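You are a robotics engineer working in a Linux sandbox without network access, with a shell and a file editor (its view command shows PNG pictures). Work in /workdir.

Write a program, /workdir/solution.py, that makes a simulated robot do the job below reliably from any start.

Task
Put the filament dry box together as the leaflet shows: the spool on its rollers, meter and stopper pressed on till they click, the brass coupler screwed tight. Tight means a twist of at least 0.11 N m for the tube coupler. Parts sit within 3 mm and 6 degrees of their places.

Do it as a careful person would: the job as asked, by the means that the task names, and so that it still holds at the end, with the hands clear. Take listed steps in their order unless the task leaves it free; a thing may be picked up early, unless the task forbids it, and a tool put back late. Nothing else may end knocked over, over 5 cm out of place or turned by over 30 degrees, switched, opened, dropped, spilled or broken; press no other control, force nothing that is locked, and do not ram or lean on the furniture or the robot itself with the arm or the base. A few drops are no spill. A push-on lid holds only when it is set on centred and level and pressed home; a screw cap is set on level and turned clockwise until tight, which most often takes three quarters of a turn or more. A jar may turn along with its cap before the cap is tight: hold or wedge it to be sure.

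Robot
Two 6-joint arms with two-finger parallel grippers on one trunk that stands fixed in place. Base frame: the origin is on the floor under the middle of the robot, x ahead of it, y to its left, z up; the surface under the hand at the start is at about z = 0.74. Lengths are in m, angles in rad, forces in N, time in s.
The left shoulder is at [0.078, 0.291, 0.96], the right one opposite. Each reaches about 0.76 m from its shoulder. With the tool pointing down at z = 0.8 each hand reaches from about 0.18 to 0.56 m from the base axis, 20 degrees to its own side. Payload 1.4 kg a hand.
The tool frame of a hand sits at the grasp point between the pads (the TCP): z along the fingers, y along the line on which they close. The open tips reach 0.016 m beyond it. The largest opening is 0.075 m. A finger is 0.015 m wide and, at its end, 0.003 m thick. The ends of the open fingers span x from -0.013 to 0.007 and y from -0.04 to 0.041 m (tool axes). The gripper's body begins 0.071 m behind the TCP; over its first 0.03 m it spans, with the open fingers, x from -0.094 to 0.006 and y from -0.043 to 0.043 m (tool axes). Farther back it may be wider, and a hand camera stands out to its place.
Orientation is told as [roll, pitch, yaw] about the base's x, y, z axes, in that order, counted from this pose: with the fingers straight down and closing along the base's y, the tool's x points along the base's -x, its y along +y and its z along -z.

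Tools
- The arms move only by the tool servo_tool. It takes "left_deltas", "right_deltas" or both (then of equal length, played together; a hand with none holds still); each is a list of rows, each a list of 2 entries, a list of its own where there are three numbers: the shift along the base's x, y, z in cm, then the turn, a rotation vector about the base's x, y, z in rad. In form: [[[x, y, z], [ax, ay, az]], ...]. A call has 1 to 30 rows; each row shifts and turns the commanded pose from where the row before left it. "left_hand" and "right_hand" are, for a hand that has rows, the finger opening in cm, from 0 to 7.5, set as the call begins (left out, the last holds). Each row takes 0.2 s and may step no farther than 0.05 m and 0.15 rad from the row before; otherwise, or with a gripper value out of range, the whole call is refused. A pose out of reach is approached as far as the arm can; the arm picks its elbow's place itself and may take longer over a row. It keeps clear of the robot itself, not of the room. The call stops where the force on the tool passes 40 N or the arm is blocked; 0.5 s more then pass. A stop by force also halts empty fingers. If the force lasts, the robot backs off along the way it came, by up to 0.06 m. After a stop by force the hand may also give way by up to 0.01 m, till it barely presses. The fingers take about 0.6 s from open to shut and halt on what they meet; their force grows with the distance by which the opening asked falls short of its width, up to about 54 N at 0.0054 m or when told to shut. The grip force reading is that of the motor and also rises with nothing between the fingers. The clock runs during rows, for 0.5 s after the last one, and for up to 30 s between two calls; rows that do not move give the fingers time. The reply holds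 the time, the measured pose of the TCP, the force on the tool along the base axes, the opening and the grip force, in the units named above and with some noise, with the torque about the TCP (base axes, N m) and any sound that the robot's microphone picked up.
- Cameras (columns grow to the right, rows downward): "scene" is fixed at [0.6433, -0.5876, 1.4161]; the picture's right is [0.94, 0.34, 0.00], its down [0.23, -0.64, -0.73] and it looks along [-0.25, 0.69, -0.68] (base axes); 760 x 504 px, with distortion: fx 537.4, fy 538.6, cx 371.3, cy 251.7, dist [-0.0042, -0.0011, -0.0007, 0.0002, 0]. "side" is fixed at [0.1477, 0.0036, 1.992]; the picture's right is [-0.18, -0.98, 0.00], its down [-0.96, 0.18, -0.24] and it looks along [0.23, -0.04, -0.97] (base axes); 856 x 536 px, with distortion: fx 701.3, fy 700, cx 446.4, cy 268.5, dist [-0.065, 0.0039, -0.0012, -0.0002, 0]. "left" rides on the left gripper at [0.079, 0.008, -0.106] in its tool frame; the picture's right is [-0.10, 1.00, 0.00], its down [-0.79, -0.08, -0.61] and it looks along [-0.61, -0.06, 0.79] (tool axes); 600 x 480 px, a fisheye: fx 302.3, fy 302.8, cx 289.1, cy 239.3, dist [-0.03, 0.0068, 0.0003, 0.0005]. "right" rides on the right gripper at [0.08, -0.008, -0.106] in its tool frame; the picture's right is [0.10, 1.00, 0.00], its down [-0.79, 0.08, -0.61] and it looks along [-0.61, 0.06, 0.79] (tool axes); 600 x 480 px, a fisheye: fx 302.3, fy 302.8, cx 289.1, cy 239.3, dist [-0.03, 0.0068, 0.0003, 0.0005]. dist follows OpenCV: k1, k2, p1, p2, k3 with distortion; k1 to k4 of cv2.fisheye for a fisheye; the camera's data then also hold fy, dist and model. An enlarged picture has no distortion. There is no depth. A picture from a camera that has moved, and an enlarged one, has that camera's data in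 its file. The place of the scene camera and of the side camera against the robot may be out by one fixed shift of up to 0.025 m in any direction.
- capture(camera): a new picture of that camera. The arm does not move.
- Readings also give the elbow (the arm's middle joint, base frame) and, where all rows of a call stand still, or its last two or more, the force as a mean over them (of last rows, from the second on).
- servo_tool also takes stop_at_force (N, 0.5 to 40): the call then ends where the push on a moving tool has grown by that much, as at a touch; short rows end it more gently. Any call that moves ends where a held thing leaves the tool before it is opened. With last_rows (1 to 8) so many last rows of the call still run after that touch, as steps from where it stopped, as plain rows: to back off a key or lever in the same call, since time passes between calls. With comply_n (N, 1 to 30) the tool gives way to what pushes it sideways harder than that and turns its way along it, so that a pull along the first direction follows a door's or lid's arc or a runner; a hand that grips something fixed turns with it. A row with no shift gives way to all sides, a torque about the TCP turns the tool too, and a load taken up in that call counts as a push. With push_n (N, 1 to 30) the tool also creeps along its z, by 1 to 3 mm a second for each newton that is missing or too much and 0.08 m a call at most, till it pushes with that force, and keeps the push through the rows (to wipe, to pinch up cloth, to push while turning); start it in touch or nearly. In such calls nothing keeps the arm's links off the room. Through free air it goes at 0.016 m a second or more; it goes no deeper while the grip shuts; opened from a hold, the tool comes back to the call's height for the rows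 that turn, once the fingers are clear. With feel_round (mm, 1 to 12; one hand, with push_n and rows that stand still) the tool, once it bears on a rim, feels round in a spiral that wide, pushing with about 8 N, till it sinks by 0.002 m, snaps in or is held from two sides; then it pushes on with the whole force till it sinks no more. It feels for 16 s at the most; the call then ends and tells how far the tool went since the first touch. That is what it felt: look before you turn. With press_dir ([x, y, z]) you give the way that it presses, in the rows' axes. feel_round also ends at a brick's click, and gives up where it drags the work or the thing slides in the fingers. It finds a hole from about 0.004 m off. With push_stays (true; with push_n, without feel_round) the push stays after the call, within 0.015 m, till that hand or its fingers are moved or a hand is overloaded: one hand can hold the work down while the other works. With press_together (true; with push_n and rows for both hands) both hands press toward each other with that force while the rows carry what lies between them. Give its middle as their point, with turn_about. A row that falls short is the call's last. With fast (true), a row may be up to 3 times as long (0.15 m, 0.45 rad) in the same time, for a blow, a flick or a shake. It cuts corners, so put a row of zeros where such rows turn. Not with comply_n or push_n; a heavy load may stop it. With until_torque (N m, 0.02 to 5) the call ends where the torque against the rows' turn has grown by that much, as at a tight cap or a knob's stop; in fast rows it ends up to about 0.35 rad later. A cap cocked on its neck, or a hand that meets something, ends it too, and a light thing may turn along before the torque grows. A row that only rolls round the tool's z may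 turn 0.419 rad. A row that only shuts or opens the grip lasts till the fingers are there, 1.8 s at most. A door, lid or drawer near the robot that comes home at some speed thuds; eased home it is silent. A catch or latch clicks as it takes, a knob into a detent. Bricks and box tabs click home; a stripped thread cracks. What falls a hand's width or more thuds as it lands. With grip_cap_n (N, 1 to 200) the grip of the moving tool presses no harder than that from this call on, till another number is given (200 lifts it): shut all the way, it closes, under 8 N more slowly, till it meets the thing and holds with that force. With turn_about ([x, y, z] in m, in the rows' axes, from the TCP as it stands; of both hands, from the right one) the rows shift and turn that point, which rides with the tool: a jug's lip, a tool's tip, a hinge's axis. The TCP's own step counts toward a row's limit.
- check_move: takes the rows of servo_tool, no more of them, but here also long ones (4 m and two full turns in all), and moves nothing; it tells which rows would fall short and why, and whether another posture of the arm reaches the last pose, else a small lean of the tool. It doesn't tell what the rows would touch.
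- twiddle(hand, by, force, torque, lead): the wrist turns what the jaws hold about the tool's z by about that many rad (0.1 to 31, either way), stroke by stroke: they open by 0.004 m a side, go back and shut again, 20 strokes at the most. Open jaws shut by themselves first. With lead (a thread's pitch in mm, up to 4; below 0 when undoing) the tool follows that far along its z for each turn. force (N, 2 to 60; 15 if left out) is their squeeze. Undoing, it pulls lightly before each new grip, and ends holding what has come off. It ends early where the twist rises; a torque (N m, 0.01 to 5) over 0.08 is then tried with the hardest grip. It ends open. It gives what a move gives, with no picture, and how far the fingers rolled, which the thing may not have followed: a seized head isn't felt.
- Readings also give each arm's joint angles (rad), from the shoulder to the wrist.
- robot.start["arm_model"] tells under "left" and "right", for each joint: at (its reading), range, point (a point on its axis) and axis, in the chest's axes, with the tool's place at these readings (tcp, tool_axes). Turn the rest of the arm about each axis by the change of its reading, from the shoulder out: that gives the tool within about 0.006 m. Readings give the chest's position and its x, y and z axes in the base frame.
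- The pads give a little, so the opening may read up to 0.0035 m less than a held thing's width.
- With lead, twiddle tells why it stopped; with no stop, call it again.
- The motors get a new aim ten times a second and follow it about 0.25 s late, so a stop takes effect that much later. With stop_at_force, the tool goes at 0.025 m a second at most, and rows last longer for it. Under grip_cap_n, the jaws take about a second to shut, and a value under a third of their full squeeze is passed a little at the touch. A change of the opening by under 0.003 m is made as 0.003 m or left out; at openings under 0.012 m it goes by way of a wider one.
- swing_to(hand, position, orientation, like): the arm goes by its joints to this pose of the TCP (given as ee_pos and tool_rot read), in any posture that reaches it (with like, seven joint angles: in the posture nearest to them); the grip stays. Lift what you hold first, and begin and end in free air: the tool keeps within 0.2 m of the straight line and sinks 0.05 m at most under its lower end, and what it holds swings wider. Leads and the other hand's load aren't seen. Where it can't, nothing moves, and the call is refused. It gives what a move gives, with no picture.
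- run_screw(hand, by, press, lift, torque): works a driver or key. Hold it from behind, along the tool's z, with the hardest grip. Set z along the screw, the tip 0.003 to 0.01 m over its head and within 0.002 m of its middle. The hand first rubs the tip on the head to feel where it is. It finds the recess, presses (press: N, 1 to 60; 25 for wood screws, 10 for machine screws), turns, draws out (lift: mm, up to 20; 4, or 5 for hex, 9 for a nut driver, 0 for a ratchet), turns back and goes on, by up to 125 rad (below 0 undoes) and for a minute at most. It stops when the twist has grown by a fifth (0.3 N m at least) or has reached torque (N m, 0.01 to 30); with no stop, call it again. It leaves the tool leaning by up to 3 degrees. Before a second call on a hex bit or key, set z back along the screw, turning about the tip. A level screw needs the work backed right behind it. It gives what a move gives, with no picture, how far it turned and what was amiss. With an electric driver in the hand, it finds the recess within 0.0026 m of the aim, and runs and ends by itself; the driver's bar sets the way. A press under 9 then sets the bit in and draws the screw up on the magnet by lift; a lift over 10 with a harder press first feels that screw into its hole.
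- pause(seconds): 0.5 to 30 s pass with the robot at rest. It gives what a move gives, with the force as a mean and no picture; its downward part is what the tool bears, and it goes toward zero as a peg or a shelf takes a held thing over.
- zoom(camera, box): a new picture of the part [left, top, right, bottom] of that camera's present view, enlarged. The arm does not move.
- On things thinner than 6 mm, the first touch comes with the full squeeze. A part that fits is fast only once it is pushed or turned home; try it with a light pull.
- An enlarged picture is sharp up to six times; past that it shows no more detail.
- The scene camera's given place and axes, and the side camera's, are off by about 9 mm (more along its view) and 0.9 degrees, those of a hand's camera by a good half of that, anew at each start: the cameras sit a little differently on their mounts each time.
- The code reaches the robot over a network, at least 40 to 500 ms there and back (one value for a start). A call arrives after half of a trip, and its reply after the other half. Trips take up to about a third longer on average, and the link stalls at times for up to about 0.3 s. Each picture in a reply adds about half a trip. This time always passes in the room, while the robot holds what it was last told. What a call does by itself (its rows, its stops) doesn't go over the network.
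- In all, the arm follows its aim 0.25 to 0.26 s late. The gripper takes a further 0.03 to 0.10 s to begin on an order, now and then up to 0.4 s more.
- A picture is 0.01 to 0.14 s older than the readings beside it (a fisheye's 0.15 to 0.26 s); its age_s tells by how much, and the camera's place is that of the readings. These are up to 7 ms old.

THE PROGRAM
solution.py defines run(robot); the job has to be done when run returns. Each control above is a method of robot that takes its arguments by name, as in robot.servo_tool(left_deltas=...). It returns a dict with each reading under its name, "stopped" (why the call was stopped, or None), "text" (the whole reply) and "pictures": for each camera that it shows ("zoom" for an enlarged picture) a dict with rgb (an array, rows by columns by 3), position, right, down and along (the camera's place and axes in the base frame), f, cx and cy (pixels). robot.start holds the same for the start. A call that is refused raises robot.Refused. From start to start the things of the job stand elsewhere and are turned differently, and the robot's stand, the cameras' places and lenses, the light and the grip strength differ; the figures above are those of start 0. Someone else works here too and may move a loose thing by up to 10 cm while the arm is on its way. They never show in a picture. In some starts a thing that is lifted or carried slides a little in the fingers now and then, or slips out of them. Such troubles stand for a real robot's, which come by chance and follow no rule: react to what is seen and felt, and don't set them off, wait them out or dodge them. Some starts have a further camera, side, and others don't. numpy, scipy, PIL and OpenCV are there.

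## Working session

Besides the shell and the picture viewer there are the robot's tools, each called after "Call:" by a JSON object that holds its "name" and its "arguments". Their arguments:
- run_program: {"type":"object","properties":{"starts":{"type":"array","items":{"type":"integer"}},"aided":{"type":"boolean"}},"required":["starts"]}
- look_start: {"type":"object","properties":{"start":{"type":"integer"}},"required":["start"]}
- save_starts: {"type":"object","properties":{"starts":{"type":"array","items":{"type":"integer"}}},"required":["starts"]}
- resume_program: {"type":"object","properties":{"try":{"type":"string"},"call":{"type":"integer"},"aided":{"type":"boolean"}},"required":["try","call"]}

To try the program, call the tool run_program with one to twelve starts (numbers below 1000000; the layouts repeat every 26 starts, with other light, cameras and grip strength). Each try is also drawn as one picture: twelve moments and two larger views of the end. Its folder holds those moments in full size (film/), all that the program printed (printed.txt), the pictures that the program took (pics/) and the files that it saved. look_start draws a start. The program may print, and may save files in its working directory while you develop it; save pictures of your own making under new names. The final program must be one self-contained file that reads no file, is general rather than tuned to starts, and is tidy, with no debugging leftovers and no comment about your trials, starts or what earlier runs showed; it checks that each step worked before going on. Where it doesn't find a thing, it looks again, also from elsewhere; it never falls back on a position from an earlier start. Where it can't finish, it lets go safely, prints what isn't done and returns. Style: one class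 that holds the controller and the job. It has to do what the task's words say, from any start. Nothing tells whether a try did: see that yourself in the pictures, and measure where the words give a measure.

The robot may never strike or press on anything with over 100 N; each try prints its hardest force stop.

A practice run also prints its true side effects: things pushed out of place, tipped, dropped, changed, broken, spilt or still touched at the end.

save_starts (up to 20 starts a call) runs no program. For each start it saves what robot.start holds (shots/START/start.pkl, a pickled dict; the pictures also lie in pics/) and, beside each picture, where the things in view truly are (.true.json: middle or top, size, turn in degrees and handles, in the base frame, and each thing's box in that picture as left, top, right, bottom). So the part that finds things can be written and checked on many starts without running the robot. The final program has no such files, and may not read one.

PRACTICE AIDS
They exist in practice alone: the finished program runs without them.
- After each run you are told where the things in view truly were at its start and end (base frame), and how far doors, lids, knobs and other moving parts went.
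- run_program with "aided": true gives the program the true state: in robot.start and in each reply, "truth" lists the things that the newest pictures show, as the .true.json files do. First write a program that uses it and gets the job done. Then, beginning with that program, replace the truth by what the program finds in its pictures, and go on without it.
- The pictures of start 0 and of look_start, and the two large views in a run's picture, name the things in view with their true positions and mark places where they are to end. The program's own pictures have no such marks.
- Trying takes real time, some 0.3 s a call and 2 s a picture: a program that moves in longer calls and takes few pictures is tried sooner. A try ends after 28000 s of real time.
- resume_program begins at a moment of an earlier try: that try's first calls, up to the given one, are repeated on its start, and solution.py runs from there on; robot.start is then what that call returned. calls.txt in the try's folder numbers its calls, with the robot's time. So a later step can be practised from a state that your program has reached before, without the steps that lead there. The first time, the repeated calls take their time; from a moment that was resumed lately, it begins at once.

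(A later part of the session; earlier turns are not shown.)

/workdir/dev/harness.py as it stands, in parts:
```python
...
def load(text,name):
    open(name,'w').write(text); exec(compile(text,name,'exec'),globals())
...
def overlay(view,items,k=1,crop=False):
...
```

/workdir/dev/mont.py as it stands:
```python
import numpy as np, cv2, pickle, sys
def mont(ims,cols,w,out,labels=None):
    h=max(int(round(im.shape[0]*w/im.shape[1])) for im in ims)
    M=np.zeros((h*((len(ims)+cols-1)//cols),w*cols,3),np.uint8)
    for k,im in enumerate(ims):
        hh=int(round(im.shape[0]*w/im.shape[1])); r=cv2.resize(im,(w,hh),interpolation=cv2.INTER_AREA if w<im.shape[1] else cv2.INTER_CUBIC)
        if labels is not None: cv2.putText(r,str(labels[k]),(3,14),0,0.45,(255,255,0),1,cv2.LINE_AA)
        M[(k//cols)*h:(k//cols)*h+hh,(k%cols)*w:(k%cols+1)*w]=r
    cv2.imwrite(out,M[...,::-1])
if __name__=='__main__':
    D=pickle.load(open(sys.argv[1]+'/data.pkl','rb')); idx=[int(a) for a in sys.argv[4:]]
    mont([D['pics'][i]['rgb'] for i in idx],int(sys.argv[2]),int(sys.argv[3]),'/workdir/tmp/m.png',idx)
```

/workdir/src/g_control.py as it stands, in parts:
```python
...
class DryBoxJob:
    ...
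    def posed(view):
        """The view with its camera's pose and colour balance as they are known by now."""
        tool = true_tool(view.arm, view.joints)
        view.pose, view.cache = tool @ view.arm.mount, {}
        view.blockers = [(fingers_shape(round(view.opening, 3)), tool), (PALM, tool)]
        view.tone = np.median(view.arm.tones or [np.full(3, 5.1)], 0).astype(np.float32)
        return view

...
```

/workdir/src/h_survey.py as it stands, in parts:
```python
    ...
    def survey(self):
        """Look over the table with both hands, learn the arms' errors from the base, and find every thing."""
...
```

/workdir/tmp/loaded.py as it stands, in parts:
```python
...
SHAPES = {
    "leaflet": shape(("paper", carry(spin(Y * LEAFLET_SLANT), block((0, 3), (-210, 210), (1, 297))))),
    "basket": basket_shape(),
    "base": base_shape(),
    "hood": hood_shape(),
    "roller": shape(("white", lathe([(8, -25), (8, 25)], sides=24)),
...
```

```bash
cd /workdir; cat src/f_search.py src/g_control.py src/h_survey.py; cat dev/harness.py
```

```text
# ---------------------------------------------------------------- searching by colour

def evidence(view, paints):
    """How much each pixel looks like one of the paints."""
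    tones = np.log(blurred(view, 1.0) + 4) - view.tone
    return np.max([weight * likeness(tones, PAINT_NAMES.index(paint)) for paint, weight in paints.items()], 0)


def open_sight(view):
    """Which pixels of a view are covered neither by the hand nor by the rim of the lens."""
    if "open" not in view.cache:
        height, width = view.rgb.shape[:2]
        grid = np.stack(np.meshgrid(np.arange(3, width, 6), np.arange(3, height, 6)), -1)
        rays = sight_lines(view.lens, grid.reshape(-1, 2))
        free = (rays[:, 2] > np.cos(58 * DEG)) & ~hidden(view.pose[:3, 3], carry(view.pose, rays), view.blockers)
        free = cv2.erode(free.reshape(grid.shape[:2]).astype(np.uint8), np.ones((3, 3)))
        view.cache["open"] = cv2.resize(free, (width, height), interpolation=cv2.INTER_NEAREST).astype(np.float32)
    return view.cache["open"]


def colour_volume(views, paints, axes):
    """For each voxel of a grid, the share of the views in which it shows the paints."""
    points = np.stack(np.meshgrid(*axes, indexing="ij"), -1).reshape(len(axes[0]), -1, 3).astype(np.float32)
    votes, weights = np.zeros((2, *points.shape[:2]), np.float32)
    for view in views:
        local = carry(inverse(view.pose).astype(np.float32), points)
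        layers = cv2.remap(np.dstack([evidence(view, paints), open_sight(view)]).astype(np.float32),
                           project(view.lens, local).astype(np.float32), None, cv2.INTER_LINEAR)
        weight = layers[..., 1] * (local[..., 2] > 0.02) / (0.04 + (local ** 2).sum(-1))
        votes += weight * layers[..., 0]
        weights += weight
    return (votes / (weights + 1)).reshape([len(axis) for axis in axes])


def search(thing, views, area, levels):
    """Likely poses of a kind of thing that rests at one of the levels, the best first.

    A pose is likely where the space that the thing would fill shows its colours and the space around it does not.
    """
    offsets = carry_each(thing.rests, np.r_[thing.inside, thing.outside])
    lows = carry_each(thing.rests, thing.shape.corners)[..., 2].min(1)
    pad = int(np.abs(offsets[..., :2]).max() / thing.voxel) + 1
    axes = [np.arange(low - pad * thing.voxel, high + pad * thing.voxel, thing.voxel) for low, high in area.T]
    axes.append(np.arange(min(levels), max(levels) + (offsets[..., 2].max(1) - lows).max() + thing.voxel, thing.voxel))
    volume = colour_volume(views, thing.paints, axes)
    signs = np.r_[np.full(len(thing.inside), 1 / len(thing.inside)), np.full(len(thing.outside), -1 / len(thing.outside))]
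    volume = np.ascontiguousarray(np.moveaxis(volume, 2, 0))
    rows, columns = volume.shape[1] - 2 * pad, volume.shape[2] - 2 * pad
    found = []
    for (rest, points, low), level in itertools.product(zip(thing.rests, offsets, lows), levels):
        cells = np.round((points + Z * (level - low - axes[2][0])) / thing.voxel).astype(int) + [pad, pad, 0]
        scores = np.zeros((rows, columns), np.float32)
        for (i, j, k), sign in zip(cells, signs.astype(np.float32)):
            scores += sign * volume[max(k, 0), i:i + rows, j:j + columns]
        peaks = np.argwhere((scores == cv2.dilate(scores, np.ones((7, 7)))) & (scores > 0.08))
        found += [Record(score=scores[i, j], pose=shift([axes[0][i + pad], axes[1][j + pad], level - low]) @ rest)
                  for i, j in peaks]
    return sorted(found, key=lambda guess: -guess.score)


def distinct(guesses, apart, turned=np.pi):
    """The guesses without those that lie as near to a better one as the given distance and angle."""
    kept = []
    for guess in guesses[:600]:
        if not any(length(guess.pose[:3, 3] - other.pose[:3, 3]) < apart
                   and np.trace(guess.pose[:3, :3].T @ other.pose[:3, :3]) >= 1 + 2 * np.cos(turned) - 1e-6 for other in kept):
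            kept.append(guess)
            if len(kept) == 40:
                break
    return kept


# ---------------------------------------------------------------- the robot and its job

OPEN = 0.075
STRIDE = np.array([0.07, 0.07, 0.08, 0.1, 0.1, 0.13])      # joint travel in one row
PADDING = 0.015                                            # clearance kept on the way


class Trouble(Exception):
    """A step that can't be done as things stand."""


class DryBoxJob:
    def __init__(self, robot):
        self.robot = robot
        self.random = np.random.default_rng(0)
        self.arms = [self.new_arm(name, side) for name, side in (("left", 1), ("right", -1))]
        self.things = {}
        self.sightings = []
        self.surveyed = False
        self.read(robot.start)

    # ------------------------------------------------------------ moving

    def new_arm(self, name, side):
        start = self.robot.start
        points, picture = start["arm_model"][name]["point"], start["pictures"][name]
        foot = shift(np.add(start["chest position"], [*points[0][:2], points[1][2]]))
        tool = self.reported_tool(start, name)
        mount = inverse(tool) @ lens_pose(picture)
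        return Record(name=name, side=side, foot=foot, errors=np.zeros(len(ERROR_SPREAD)), held=None,
                      command=solve_joints(inverse(foot) @ tool), play=FRICTION_LAG.copy(), droop=np.zeros(6),
                      lens={key: picture[key] for key in ("f", "fy", "cx", "cy", "dist", "model")},
                      size=np.array(picture["rgb"].shape[1::-1]), reported_mount=mount, mount=mount, tones=[])

    @staticmethod
    def reported_tool(reply, name):
        rotation = Rotation.from_euler("xyz", reply[name + "_tool_rot"]).as_matrix() @ np.diag([-1, 1, -1])
        return pose(rotation, reply[name + "_ee_pos"])

    @staticmethod
    def note_tool(arm, tool):
        arm.reading = solve_joints(inverse(arm.foot) @ tool)
        arm.joints = arm.reading - BACKLASH * np.tanh((arm.command - arm.reading) / 0.003)

    def read(self, reply):
        self.reply = reply
        for arm in self.arms:
            self.note_tool(arm, self.reported_tool(reply, arm.name))
            arm.opening = reply[arm.name + "_opening"]
            arm.force = np.array(reply.get(arm.name + "_mean force", reply[arm.name + "_ft_force"]))
            arm.torque = np.array(reply[arm.name + "_wrist_torque"])

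    def send(self, arm, commands, **options):
        """Play joint commands as rows of the servo."""
        rows, last = [], link_frames(arm.command)[-1]
        for command, tool in zip(commands, link_frames(np.array(commands))[-1]):
            step, last = between(last, tool), tool
            parts = int(max(length(step[:3]) / 0.048, length(step[3:]) / 0.145)) + 1
            rows += [(command, [list(step[:3] * 100 / parts), list(step[3:] / parts)])] * parts
        for k in range(0, len(rows), 30):
            reply = self.robot.servo_tool(**{arm.name + "_deltas": [row for _, row in rows[k:k + 30]]}, **options)
            arm.command = rows[k:k + 30][-1][0]
            self.read(reply)
            if reply["stopped"] or "out of reach" in reply["text"]:
                self.regain(arm)
                raise Trouble(f"the {arm.name} arm was stopped ({reply['stopped'] or 'out of reach'})")

    def regain(self, arm):
        """After a stop the servo's aim is unknown: set it anew to where the arm stands."""
        arm.command = arm.reading
        try:
            self.read(self.robot.swing_to(hand=arm.name, position=self.reply[arm.name + "_ee_pos"],
                                          orientation=self.reply[arm.name + "_tool_rot"],
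                                          like=self.reply[arm.name + "_joint angles"]))
        except self.robot.Refused:
            pass

    def drive(self, arm, path, rest=2, free=True, **options):
        """Take the links along a path of joint angles, leading each joint by its friction lag.

        In free air the lag that is left at the end refines what is known of the friction and the load.
        """
        commands, sense, before = [arm.command], np.zeros(6), arm.joints
        for joints in path:
            sense = np.where(np.abs(joints - before) > 1e-5, np.sign(joints - before), sense)
            commands.append(np.where(sense != 0, joints + arm.droop + sense * arm.play, commands[-1]))
            before = joints
        self.send(arm, commands[1:] + commands[-1:] * rest, **options)
        if free:
            short = np.clip(before - arm.joints, -0.02, 0.02) * np.abs(sense)
            arm.droop += 0.5 * short
            arm.play += 0.1 * short * sense

    def grip(self, arm, opening, **options):
        self.send(arm, [arm.command], **{arm.name + "_hand": opening * 100}, **options)

    def obstacles(self, *excepted):
        solids = FURNITURE + ([] if self.surveyed else UNSEEN)
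        for thing in self.things.values():
            if all(thing is not other for other in excepted) and all(thing is not arm.held for arm in self.arms):
                solids = solids + placed(thing.kind.solids, thing.pose)
        return solids

    def balls_of(self, arm, opening=None):
        """The hand and what it holds, as balls in the tool frame."""
        balls = hand_balls(arm.opening if opening is None else opening)
        if arm.held is None:
            return balls
        load = arm.held.kind.balls
        return np.r_[balls, np.c_[carry(arm.grasp, load[:, :3]), load[:, 3]]]

    def route(self, arm, goal, balls):
        """Joint waypoints of a short clear way to a goal."""
        solids, start = self.obstacles(), arm.joints
        ends = arm_clearance(arm, np.array([start, goal]), balls, solids)

        def clear(origins, targets):
            path = origins[:, None] + (targets - origins)[:, None] * np.linspace(0, 1, 15)[1:, None]
            gone = [np.abs(path - end).max(-1) for end in (start, goal)]
            needed = np.minimum(PADDING, np.minimum(ends[0] + 0.06 * gone[0], ends[1] + 0.06 * gone[1]) - MM)
            return (arm_clearance(arm, path.reshape(-1, 6), balls, solids).reshape(needed.shape) >= needed).all(1)

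        def passable(way):
            marks = np.concatenate([way[:1]] + [strides(a, b, 0.5) for a, b in zip(way, way[1:])])
            return clear(marks[:-1], marks[1:]).all()

        if passable([start, goal]):
            return [goal]
        raised = [self.raised_from(arm, end, balls, solids, clear) for end in (start, goal)]
        ways = [[start, a, goal] for a in np.concatenate(raised)] + [[start, a, b, goal] for a in raised[0] for b in raised[1]]
        ways.sort(key=lambda way: (np.abs(np.diff(way, axis=0)) / STRIDE).max(1).sum() + len(way))
        for way in ways[:40] + ways[40::len(ways) // 120 + 1]:
            if passable(way):
                return way[1:]
        raise Trouble(f"no clear way for the {arm.name} arm")

    def raised_from(self, arm, end, balls, solids, clear):
        """Postures above a posture that can be reached from it in one clear move."""
        tool = true_tool(arm, end)
        heights = self.random.uniform(0.01, max(0.05, 1.12 - tool[2, 3]), 300)
        steps = self.random.normal(size=(300, 6)) * heights[:, None] * [0.35, 0.35, 0, 1, 1, 1] + heights[:, None] * np.r_[Z, 0, 0, 0]
        joints = joints_for(arm, np.array([nudged(tool, step) for step in steps]))
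        joints = joints[joint_room(joints) > 0.06][:80]
        joints = joints[arm_clearance(arm, joints, balls, solids) > PADDING][:30]
        return joints[clear(np.tile(end, (len(joints), 1)), joints)] if len(joints) else joints

    def travel(self, arm, goal, opening=None):
        """Go to a posture by a clear way, easing in and out of each leg."""
        way = [arm.joints] + self.route(arm, goal, self.balls_of(arm, max(arm.opening, opening or 0)))
        path = []
        for start, end in zip(way, way[1:]):
            count = int(1.3 * (np.abs(end - start) / STRIDE).max()) + 2
            shares = np.arange(1, count + 1) / count
            path += list(start + (end - start) * (shares - 0.6 * np.sin(2 * np.pi * shares) / (2 * np.pi))[:, None])
        self.drive(arm, path, **({} if opening is None else {arm.name + "_hand": opening * 100}))

    def park(self, arm):
        tool = standing([0.25, 0.5 * arm.side, 0.985], arm.side * 45 * DEG) @ spin(Y * np.pi)
        goal = joints_for(arm, tool)
        if np.abs(goal - arm.joints).max() > 0.15:
            self.travel(arm, goal)

    # ------------------------------------------------------------ looking

    def picture(self, arm, box=None):
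        """A view from a hand's camera, whole or enlarged."""
        reply = self.robot.capture(camera=arm.name) if box is None else self.robot.zoom(camera=arm.name, box=box)
        picture = reply["pictures"][arm.name if box is None else "zoom"]
        self.note_tool(arm, lens_pose(picture) @ inverse(arm.reported_mount))
        tone = wood_tone(picture["rgb"]) if box is None or not arm.tones else None
        if tone is not None and not self.surveyed:
            arm.tones.append(tone)
        lens = arm.lens if box is None else {key: picture[key] for key in ("f", "cx", "cy")}
        return self.posed(Record(rgb=picture["rgb"], lens=lens, arm=arm, joints=arm.joints, opening=arm.opening))

    @staticmethod
    def posed(view):
        """The view with its camera's pose and colour balance as they are known by now."""
        tool = true_tool(view.arm, view.joints)
        view.pose, view.cache = tool @ view.arm.mount, {}
        view.blockers = [(fingers_shape(round(view.opening, 3)), tool), (PALM, tool)]
        view.tone = np.median(view.arm.tones or [np.full(3, 5.1)], 0).astype(np.float32)
        return view

    def look_at(self, arm, point, radius):
        """An enlarged view of the ball around a point."""
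        local = carry(inverse(true_tool(arm) @ arm.mount), point)
        half = np.clip(arm.lens["f"] * np.arcsin(min(1, radius / length(local))), 50, 200)
        middle = np.clip(project(arm.lens, local), half, arm.size - half)
        return self.picture(arm, [int(value) for value in np.r_[middle - half, middle + half]])

    def sight_fingers(self, arm, views):
        """Find how the camera really sits on the hand from pictures of the open fingers."""
        for view in views:
            view.pose, view.blockers = arm.reported_mount, [(PALM, np.eye(4))]
        found = fit(fingers_shape(OPEN), np.eye(4), views, [0.006] * 6, (14, 10, 6, 4, 2, 1, 0.7))
        arm.mount = inverse(found.pose) @ arm.reported_mount
        return found.support

    # ------------------------------------------------------------ the survey

    def viewpoints(self, arm, count=1500):
        """Random postures from which the hand's camera looks down on the table, with the camera's poses."""
        draw = self.random.uniform
        places = np.c_[draw(0.2, 0.5, count), arm.side * draw(-0.15, 0.5, count), draw(0.95, 1.06, count)]
        bearing = np.arctan2(places[:, 1] - arm.foot[1, 3], places[:, 0] - arm.foot[0, 3])
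        tools = (spins(Z, bearing) @ spins(Y, draw(-0.6, 0.25, count)) @ spins(X, draw(-0.3, 0.3, count))
                 @ spins(Z, draw(-1.8, 1.8, count)) @ spin(Y * np.pi))
        tools[:, :3, 3] = places
        joints = joints_for(arm, tools)
        good = joint_room(joints) > 0.07
        good[good] = arm_clearance(arm, joints[good], self.balls_of(arm), self.obstacles()) > PADDING
        return joints[good], tools[good] @ arm.mount

    @staticmethod
    def sight_quality(arm, cameras, points):
        """For each camera pose, how well it shows each point: 0 if hidden, 1 from straight above at 0.3 m."""
        local = carry_each(np.linalg.inv(cameras), points)
        pixels = np.clip(project(arm.lens, local), 0, arm.size - 1).astype(int)
        offsets = cameras[:, None, :3, 3] - points
        past_stand = (points[:, 0] + offsets[..., 0] * (0.86 - points[:, 2]) / offsets[..., 2]) > 0.17
        steep = unit(offsets)[..., 2]
        return arm.sight[pixels[..., 1], pixels[..., 0]] * past_stand * (steep > 0.6) * steep * 0.3 / length(offsets)

    def survey(self):
        """Look over the table with both hands, learn the arms' errors from the base, and find every thing."""
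        spots = np.array([[x, y, 0.76] for x in np.arange(0.19, 0.7, 0.05) for y in np.arange(-0.55, 0.41, 0.05)])
        wanted, self.views = np.ones(len(spots)), []
        self.park(self.arms[0])
        for arm in self.arms[::-1]:
            view = self.picture(arm)
            arm.sight = cv2.erode(open_sight(view), np.ones((25, 25)), borderValue=0)
            own_fingers = []
            for step in range(12):
                known = [s.joints for s in self.sightings if s.arm is arm]
                if len(known) >= 6 and step >= 7:
                    break
                joints, cameras = self.viewpoints(arm)
                quality = self.sight_quality(arm, cameras, spots)
                gain = quality @ (wanted * np.where(spots[:, 1] * arm.side > -0.15, 1, 0.2))
                gain = gain / gain.max() - 0.1 * np.abs(joints - arm.joints).max(1)
                landmark = self.things["base"].pose if "base" in self.things else standing([0.46, -0.04, BOARD])
                outline = carry(landmark, block((-0.1, 0.1), (-0.05, 0.05), (0.02,)))
                if "base" not in self.things or len(known) < 6:
                    novelty = np.min([length((joints - q) * [2, 1, 1, 1, 2, 0.6]) for q in known] + [np.full(len(joints), 1.5)], 0)
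                    gain += self.sight_quality(arm, cameras, outline).all(1) * (0.3 + 0.5 * novelty)
                best = gain.argmax()
                self.travel(arm, joints[best], OPEN)
                if step < 2:
                    own_fingers.append(self.picture(arm, [190, 160, 390, 360]))
                    self.sight_fingers(arm, own_fingers)
                self.views.append(self.picture(arm))
                wanted *= 1 - 0.6 * np.minimum(quality[best], 1)
                self.sight_base(self.views[-1])
            self.park(arm)
        self.views = [self.posed(view) for view in self.views]

    def sight_base(self, view):
        """Use a view of the base, where it shows well, to refine the calibration."""
        base, arm = self.things.get("base"), view.arm
        guesses = [base.pose] if base else []
        if sum(s.arm is arm for s in self.sightings) == 0:
            guesses += [g.pose for g in distinct(search(KINDS["base"], [view], WORK_AREA, [BOARD]), 0.04, 0.3)[:3]]
        fits = [fit(SHAPES["base"], guess, [view], [0.03] * 3 + [0.1] * 3, (25, 15, 8, 4, 2, 1, 1)) for guess in guesses]
        found = max(fits, key=lambda f: f.support, default=None)
        if found is None or found.support < 0.42 or found.seen < 0.2:
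            return found
        if base is None:
            base = self.things["base"] = Record(name="base", kind=KINDS["base"], pose=found.pose)
        if found.pose[:3, 0] @ base.pose[:3, 0] < 0:
            found.pose = found.pose @ spin(Z * np.pi)
        self.sightings.append(Record(arm=arm, joints=view.joints, from_tool=arm.mount @ inverse(view.pose) @ found.pose))
        errors, base.pose, found.misfit = calibrate(self.arms, self.sightings, base.pose)
        for each, values in zip(self.arms, errors):
            each.errors = values
        return found
"""dev harness: loads src/*.py, records replies, replays them"""
import sys,os,glob,pickle,time,traceback,shutil
os.environ.setdefault('OPENBLAS_NUM_THREADS','1')
sys.path.insert(0,'/workdir/dev')
SRC=os.environ.get('SRC','/workdir/src')
SOURCE=''.join(open(f).read() for f in sorted(glob.glob(SRC+'/[a-y]*.py')))
def load(text,name):
    open(name,'w').write(text); exec(compile(text,name,'exec'),globals())
load(SOURCE,os.path.abspath('loaded.py') if '/runs/' in os.getcwd() else '/workdir/tmp/loaded.py')
cv2.setNumThreads(1)
np.set_printoptions(suppress=True,precision=1,linewidth=170)
NAMES={'roller base':'base','clear hood':'hood','sample spool':'spool','spool roller':'roller','desiccant cartridge':'cartridge','humidity meter':'meter','outlet stopper':'stopper','tube coupler':'coupler','dry box leaflet':'leaflet','shirt basket':'basket'}
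class Tap:
    """wraps the robot; keeps replies (without pixels) and the newest truth"""
    def __init__(s,robot):
        s.r=robot; s.start=robot.start; s.Refused=robot.Refused; s.log=[]; s.truth={}; s.n=0; s.t=0; s.note(robot.start)
    def note(s,r):
        s.t=r.get('t',s.t); new={}
        for t in r.get('truth') or []:
            if t['name'] in NAMES: new.setdefault(NAMES[t['name']],[]).append(t)
        for k,v in new.items():
            if k in('roller','cartridge') and len(v)<2:
                v=v+sorted(s.truth.get(k,[]),key=lambda t:-length(np.subtract(t['centre'],v[0]['centre'])))[:1]
            s.truth[k]=v
    def __getattr__(s,name):
        def f(**k):
            s.n+=1
            try: r=getattr(s.r,name)(**k)
            except s.Refused as e: s.log.append((name,k,str(e))); raise
            c=dict(r)
            if 'pictures' in c: c['pictures']={a:{x:y for x,y in p.items() if x!='rgb'} for a,p in c['pictures'].items()}
            s.log.append((name,k,c)); s.note(r); return r
        return f
    def save(s): pickle.dump(dict(start=dict(s.start),log=s.log),open('tape.pkl','wb'))
class Done(BaseException): pass
class Replay:
    class Refused(Exception): pass
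    def __init__(s,folder,stop=10**9):
        d=pickle.load(open(folder+'/tape.pkl','rb')); s.start=d['start']; s.log=d['log']; s.i=0; s.folder=folder; s.stop=stop
        s.files=[f for f in sorted(glob.glob(folder+'/pics/*.png'),key=lambda f:int(os.path.basename(f).split('_')[0])) if not os.path.basename(f).startswith('000_')]
    def __getattr__(s,name):
        def f(**k):
            if s.i>=min(len(s.log),s.stop): raise Done('end of tape')
            n,kk,r=s.log[s.i]; s.i+=1
            if n!=name: raise Done(f'diverged at {s.i}: {name} vs {n}')
            if isinstance(r,str): raise s.Refused(r)
            r=dict(r)
            if r.get('pictures'): r['pictures']={a:{**p,'rgb':cv2.imread(s.files.pop(0))[...,::-1].copy()} for a,p in r['pictures'].items()}
            return r
        return f
def centre_of(thing,frame=None):
    frame=thing.pose if frame is None else frame
    return carry(frame,thing.kind.shape.centre)
def overlay(view,items,k=1,crop=False):
    im=np.clip(view.rgb.astype(np.float32)*170/np.exp(view.tone[1]),0,255).astype(np.uint8)
    im=cv2.resize(im,None,fx=k,fy=k,interpolation=cv2.INTER_CUBIC); allp=[]
    for n,(model,frame) in enumerate(items):
        pixel=length(carry(frame,model.centre)-view.pose[:3,3])/view.lens['f']
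        e=visible_edges(model,frame,view,max(.3*MM,pixel*.5),int(np.clip(length(model.high-model.low)/pixel*k*1.2,60,900)),[it for j,it in enumerate(items) if j!=n])
        px=(project(view.lens,carry(inverse(view.pose)@frame,e.points))+.5)*k-.5; allp.append(px)
        for x,y in px: cv2.circle(im,(int(x*16),int(y*16)),16,(255,0,255),-1,cv2.LINE_AA,4)
    if crop and sum(map(len,allp))>5:
        a=np.concatenate(allp); c=(a.min(0)+a.max(0))/2; h=int((a.max(0)-a.min(0)).max()*.6+12)
        im=cv2.getRectSubPix(im,(2*h,2*h),(float(int(c[0]))+.5,float(int(c[1]))+.5))
    return im
from mont import mont
```

```bash
cd /workdir; cat dev/eng.py; ls runs; ls runs/011_start0; ls shots/0 shots/0/pics
```

```text
import sys,pickle,glob; sys.path.insert(0,'/workdir/dev')
import os
for _f in sorted(glob.glob('/workdir/src/[a-f]*.py')): exec(compile(open(_f).read(),_f,'exec'))
from mont import mont
np.set_printoptions(suppress=True,precision=3,linewidth=170)
def mkview(p,tone=None):
    t=wood_tone(p['rgb']) if tone is None else tone
    return Record(rgb=p['rgb'],lens={k:v for k,v in p.items() if k in('f','fy','cx','cy','dist','model')},pose=lens_pose(p),tone=t if t is not None else np.log(np.float32([150,150,150])),cache={},blockers=[])
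def overlay(view,items,k=1,crop=False,gain=None):
    im=view.rgb.astype(np.float32); im=np.clip(im*(gain or 170/np.exp(view.tone[1])),0,255).astype(np.uint8)
    im=cv2.resize(im,None,fx=k,fy=k,interpolation=cv2.INTER_CUBIC); allp=[]
    for model,frame in items:
        pixel=length(carry(frame,model.centre)-view.pose[:3,3])/view.lens['f']
        e=visible_edges(model,frame,view,max(.3*MM,pixel*.5),900)
        px=(project(view.lens,carry(inverse(view.pose)@frame,e.points))+.5)*k-.5; allp.append(px)
        for x,y in px: cv2.circle(im,(int(x*16),int(y*16)),18,(255,0,255),-1,cv2.LINE_AA,4)
    if crop and sum(map(len,allp))>5:
        a=np.concatenate(allp); c=(a.min(0)+a.max(0))/2; h=int((a.max(0)-a.min(0)).max()*.56+8)
        im=cv2.getRectSubPix(im,(2*h,2*h),(float(int(c[0]))+.5,float(int(c[1]))+.5))
    return im
def fit_params(build,P,free,obs,reaches=(2,1.5,1,1,.7,.7),sig=3.):
    """obs: list of [frame,view]; joint refinement of shape parameters and poses"""
    P=dict(P); P0=dict(P)
    for reach in reaches:
        m=build(P); alt=[build({**P,k:P[k]+0.01}).corners for k in free]
        H=np.eye(len(free))/sig**2; g=np.array([P0[k]-P[k] for k in free])/sig**2; sup=[]
        for o in obs:
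            r=fit(m,o[0],[o[1]],[.02]*3+[.1]*3,(reach,reach),1500); o[0]=r.pose; sup.append(r.support)
            for e,ma,v,s in r.found:
                gaps=edge_gaps(e,ma,o[0],v); w=ma.score/(1+(gaps/(1.5*s))**2)/s**2*100/1500
                Jp=np.stack([gaps-edge_gaps(e,ma,nudged(o[0],1e-5*d),v) for d in np.eye(6)],1)/1e-5
                Jq=np.stack([gaps-edge_gaps(Record(points=c[m.ends[e.edge,0]]*(1-e.share)+c[m.ends[e.edge,1]]*e.share),ma,o[0],v) for c in alt],1)/.01
                A=Jp.T@(Jp*w[:,None])+np.diag(np.array([.02]*3+[.1]*3)**-2.); B=Jp.T@(Jq*w[:,None])
                H+=Jq.T@(Jq*w[:,None])-B.T@np.linalg.solve(A,B); g+=Jq.T@(gaps*w)-B.T@np.linalg.solve(A,Jp.T@(gaps*w))
        d=np.linalg.solve(H,g)
        for k,x in zip(free,d): P[k]+=x
    sd=np.sqrt(np.diag(np.linalg.inv(H)))
    print(' '.join(f'{k}={P[k]:.2f}({s:.2f})' for k,s in zip(free,sd))); print('support',np.round(sup,2))
    return P
def truthpose(t,dz=0): return standing(np.array(t['centre'])+[0,0,dz],t['yaw']*DEG)
003_start0
004_start3
005_start19
006_start13
007_start19
008_start1
008_start16
008_start8
009_start0
010_start0
010_start8
011_start0
011_start1
011_start14
011_start16
011_start2
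011_start22
011_start23
011_start3
011_start8
011_start9
calls.txt
film
film.png
loaded.py
log.txt
pics
printed.txt
solution.py
survey.pkl
tape.pkl
shots/0:
pics
start.pkl

shots/0/pics:
000_left.json
000_left.png
000_left.true.json
000_right.json
000_right.png
000_right.true.json
000_scene.json
000_scene.png
000_scene.true.json
000_side.json
000_side.png
000_side.true.json
```

View /workdir/start0/pics/000_scene.png

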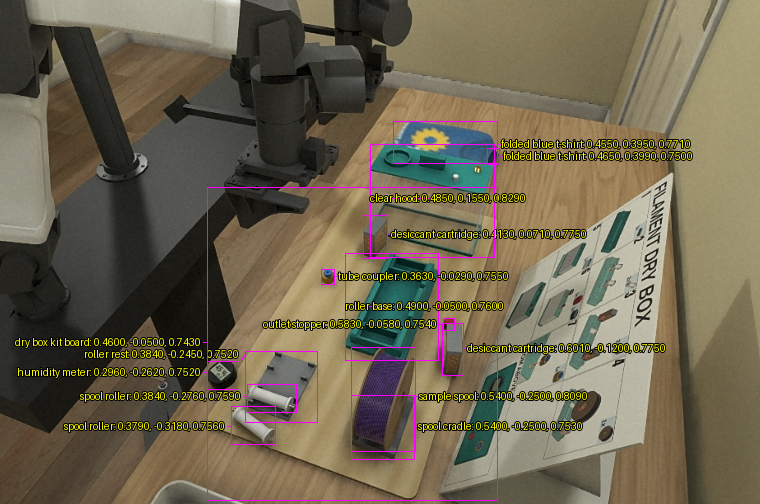

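```bash
cd /workdir; cat > dev/sv.py <<'EOF'
from harness import *
def load_survey(folder):
    d=pickle.load(open(folder+'/survey.pkl','rb'))
    arms={a['name']:Record(**a) for a in d['arms']}
    views=[]
    for v in d['views']:
        v=Record(**v); v.arm=arms[v.arm]; views.append(DryBoxJob.posed(v))
    return arms,views,d['truth'],d['base']
EOF
cat > tmp/t1.py <<'EOF'
import sys; sys.path.insert(0,'/workdir/dev')
from sv import *
arms,views,truth,base=load_survey('runs/011_start3')
mont([overlay(v,[(SHAPES['base'],base)]) for v in views],5,400,'tmp/m.png')
print(len(views))
for k,v in truth.items(): print(k,[(t['centre'],t['yaw'],t['tilt']) for t in v])
EOF
python3 tmp/t1.py; cat dev/mont.py
```

```text
19
base [([0.506, 0.067, 0.76], 177.0, 0)]
roller [([0.375, -0.303, 0.753], -50.0, 146), ([0.352, -0.219, 0.758], 92.0, 12)]
cartridge [([0.431, -0.1, 0.775], 130.0, 0), ([0.363, 0.095, 0.775], -130.0, 0)]
spool [([0.441, -0.322, 0.791], 136.0, 70)]
hood [([0.474, 0.208, 0.829], -1.0, 0)]
meter [([0.552, -0.052, 0.754], -154.0, 0)]
stopper [([0.309, 0.048, 0.754], -5.0, 0)]
coupler [([0.397, 0.3, 0.752], 12.0, 18)]
basket [([0.48, -0.492, 0.77], -90.0, 0)]
leaflet [([0.745, 0.022, 0.873], -91.0, 0)]
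import numpy as np, cv2, pickle, sys
def mont(ims,cols,w,out,labels=None):
    h=max(int(round(im.shape[0]*w/im.shape[1])) for im in ims)
    M=np.zeros((h*((len(ims)+cols-1)//cols),w*cols,3),np.uint8)
    for k,im in enumerate(ims):
        hh=int(round(im.shape[0]*w/im.shape[1])); r=cv2.resize(im,(w,hh),interpolation=cv2.INTER_AREA if w<im.shape[1] else cv2.INTER_CUBIC)
        if labels is not None: cv2.putText(r,str(labels[k]),(3,14),0,0.45,(255,255,0),1,cv2.LINE_AA)
        M[(k//cols)*h:(k//cols)*h+hh,(k%cols)*w:(k%cols+1)*w]=r
    cv2.imwrite(out,M[...,::-1])
if __name__=='__main__':
    D=pickle.load(open(sys.argv[1]+'/data.pkl','rb')); idx=[int(a) for a in sys.argv[4:]]
    mont([D['pics'][i]['rgb'] for i in idx],int(sys.argv[2]),int(sys.argv[3]),'/workdir/tmp/m.png',idx)
```

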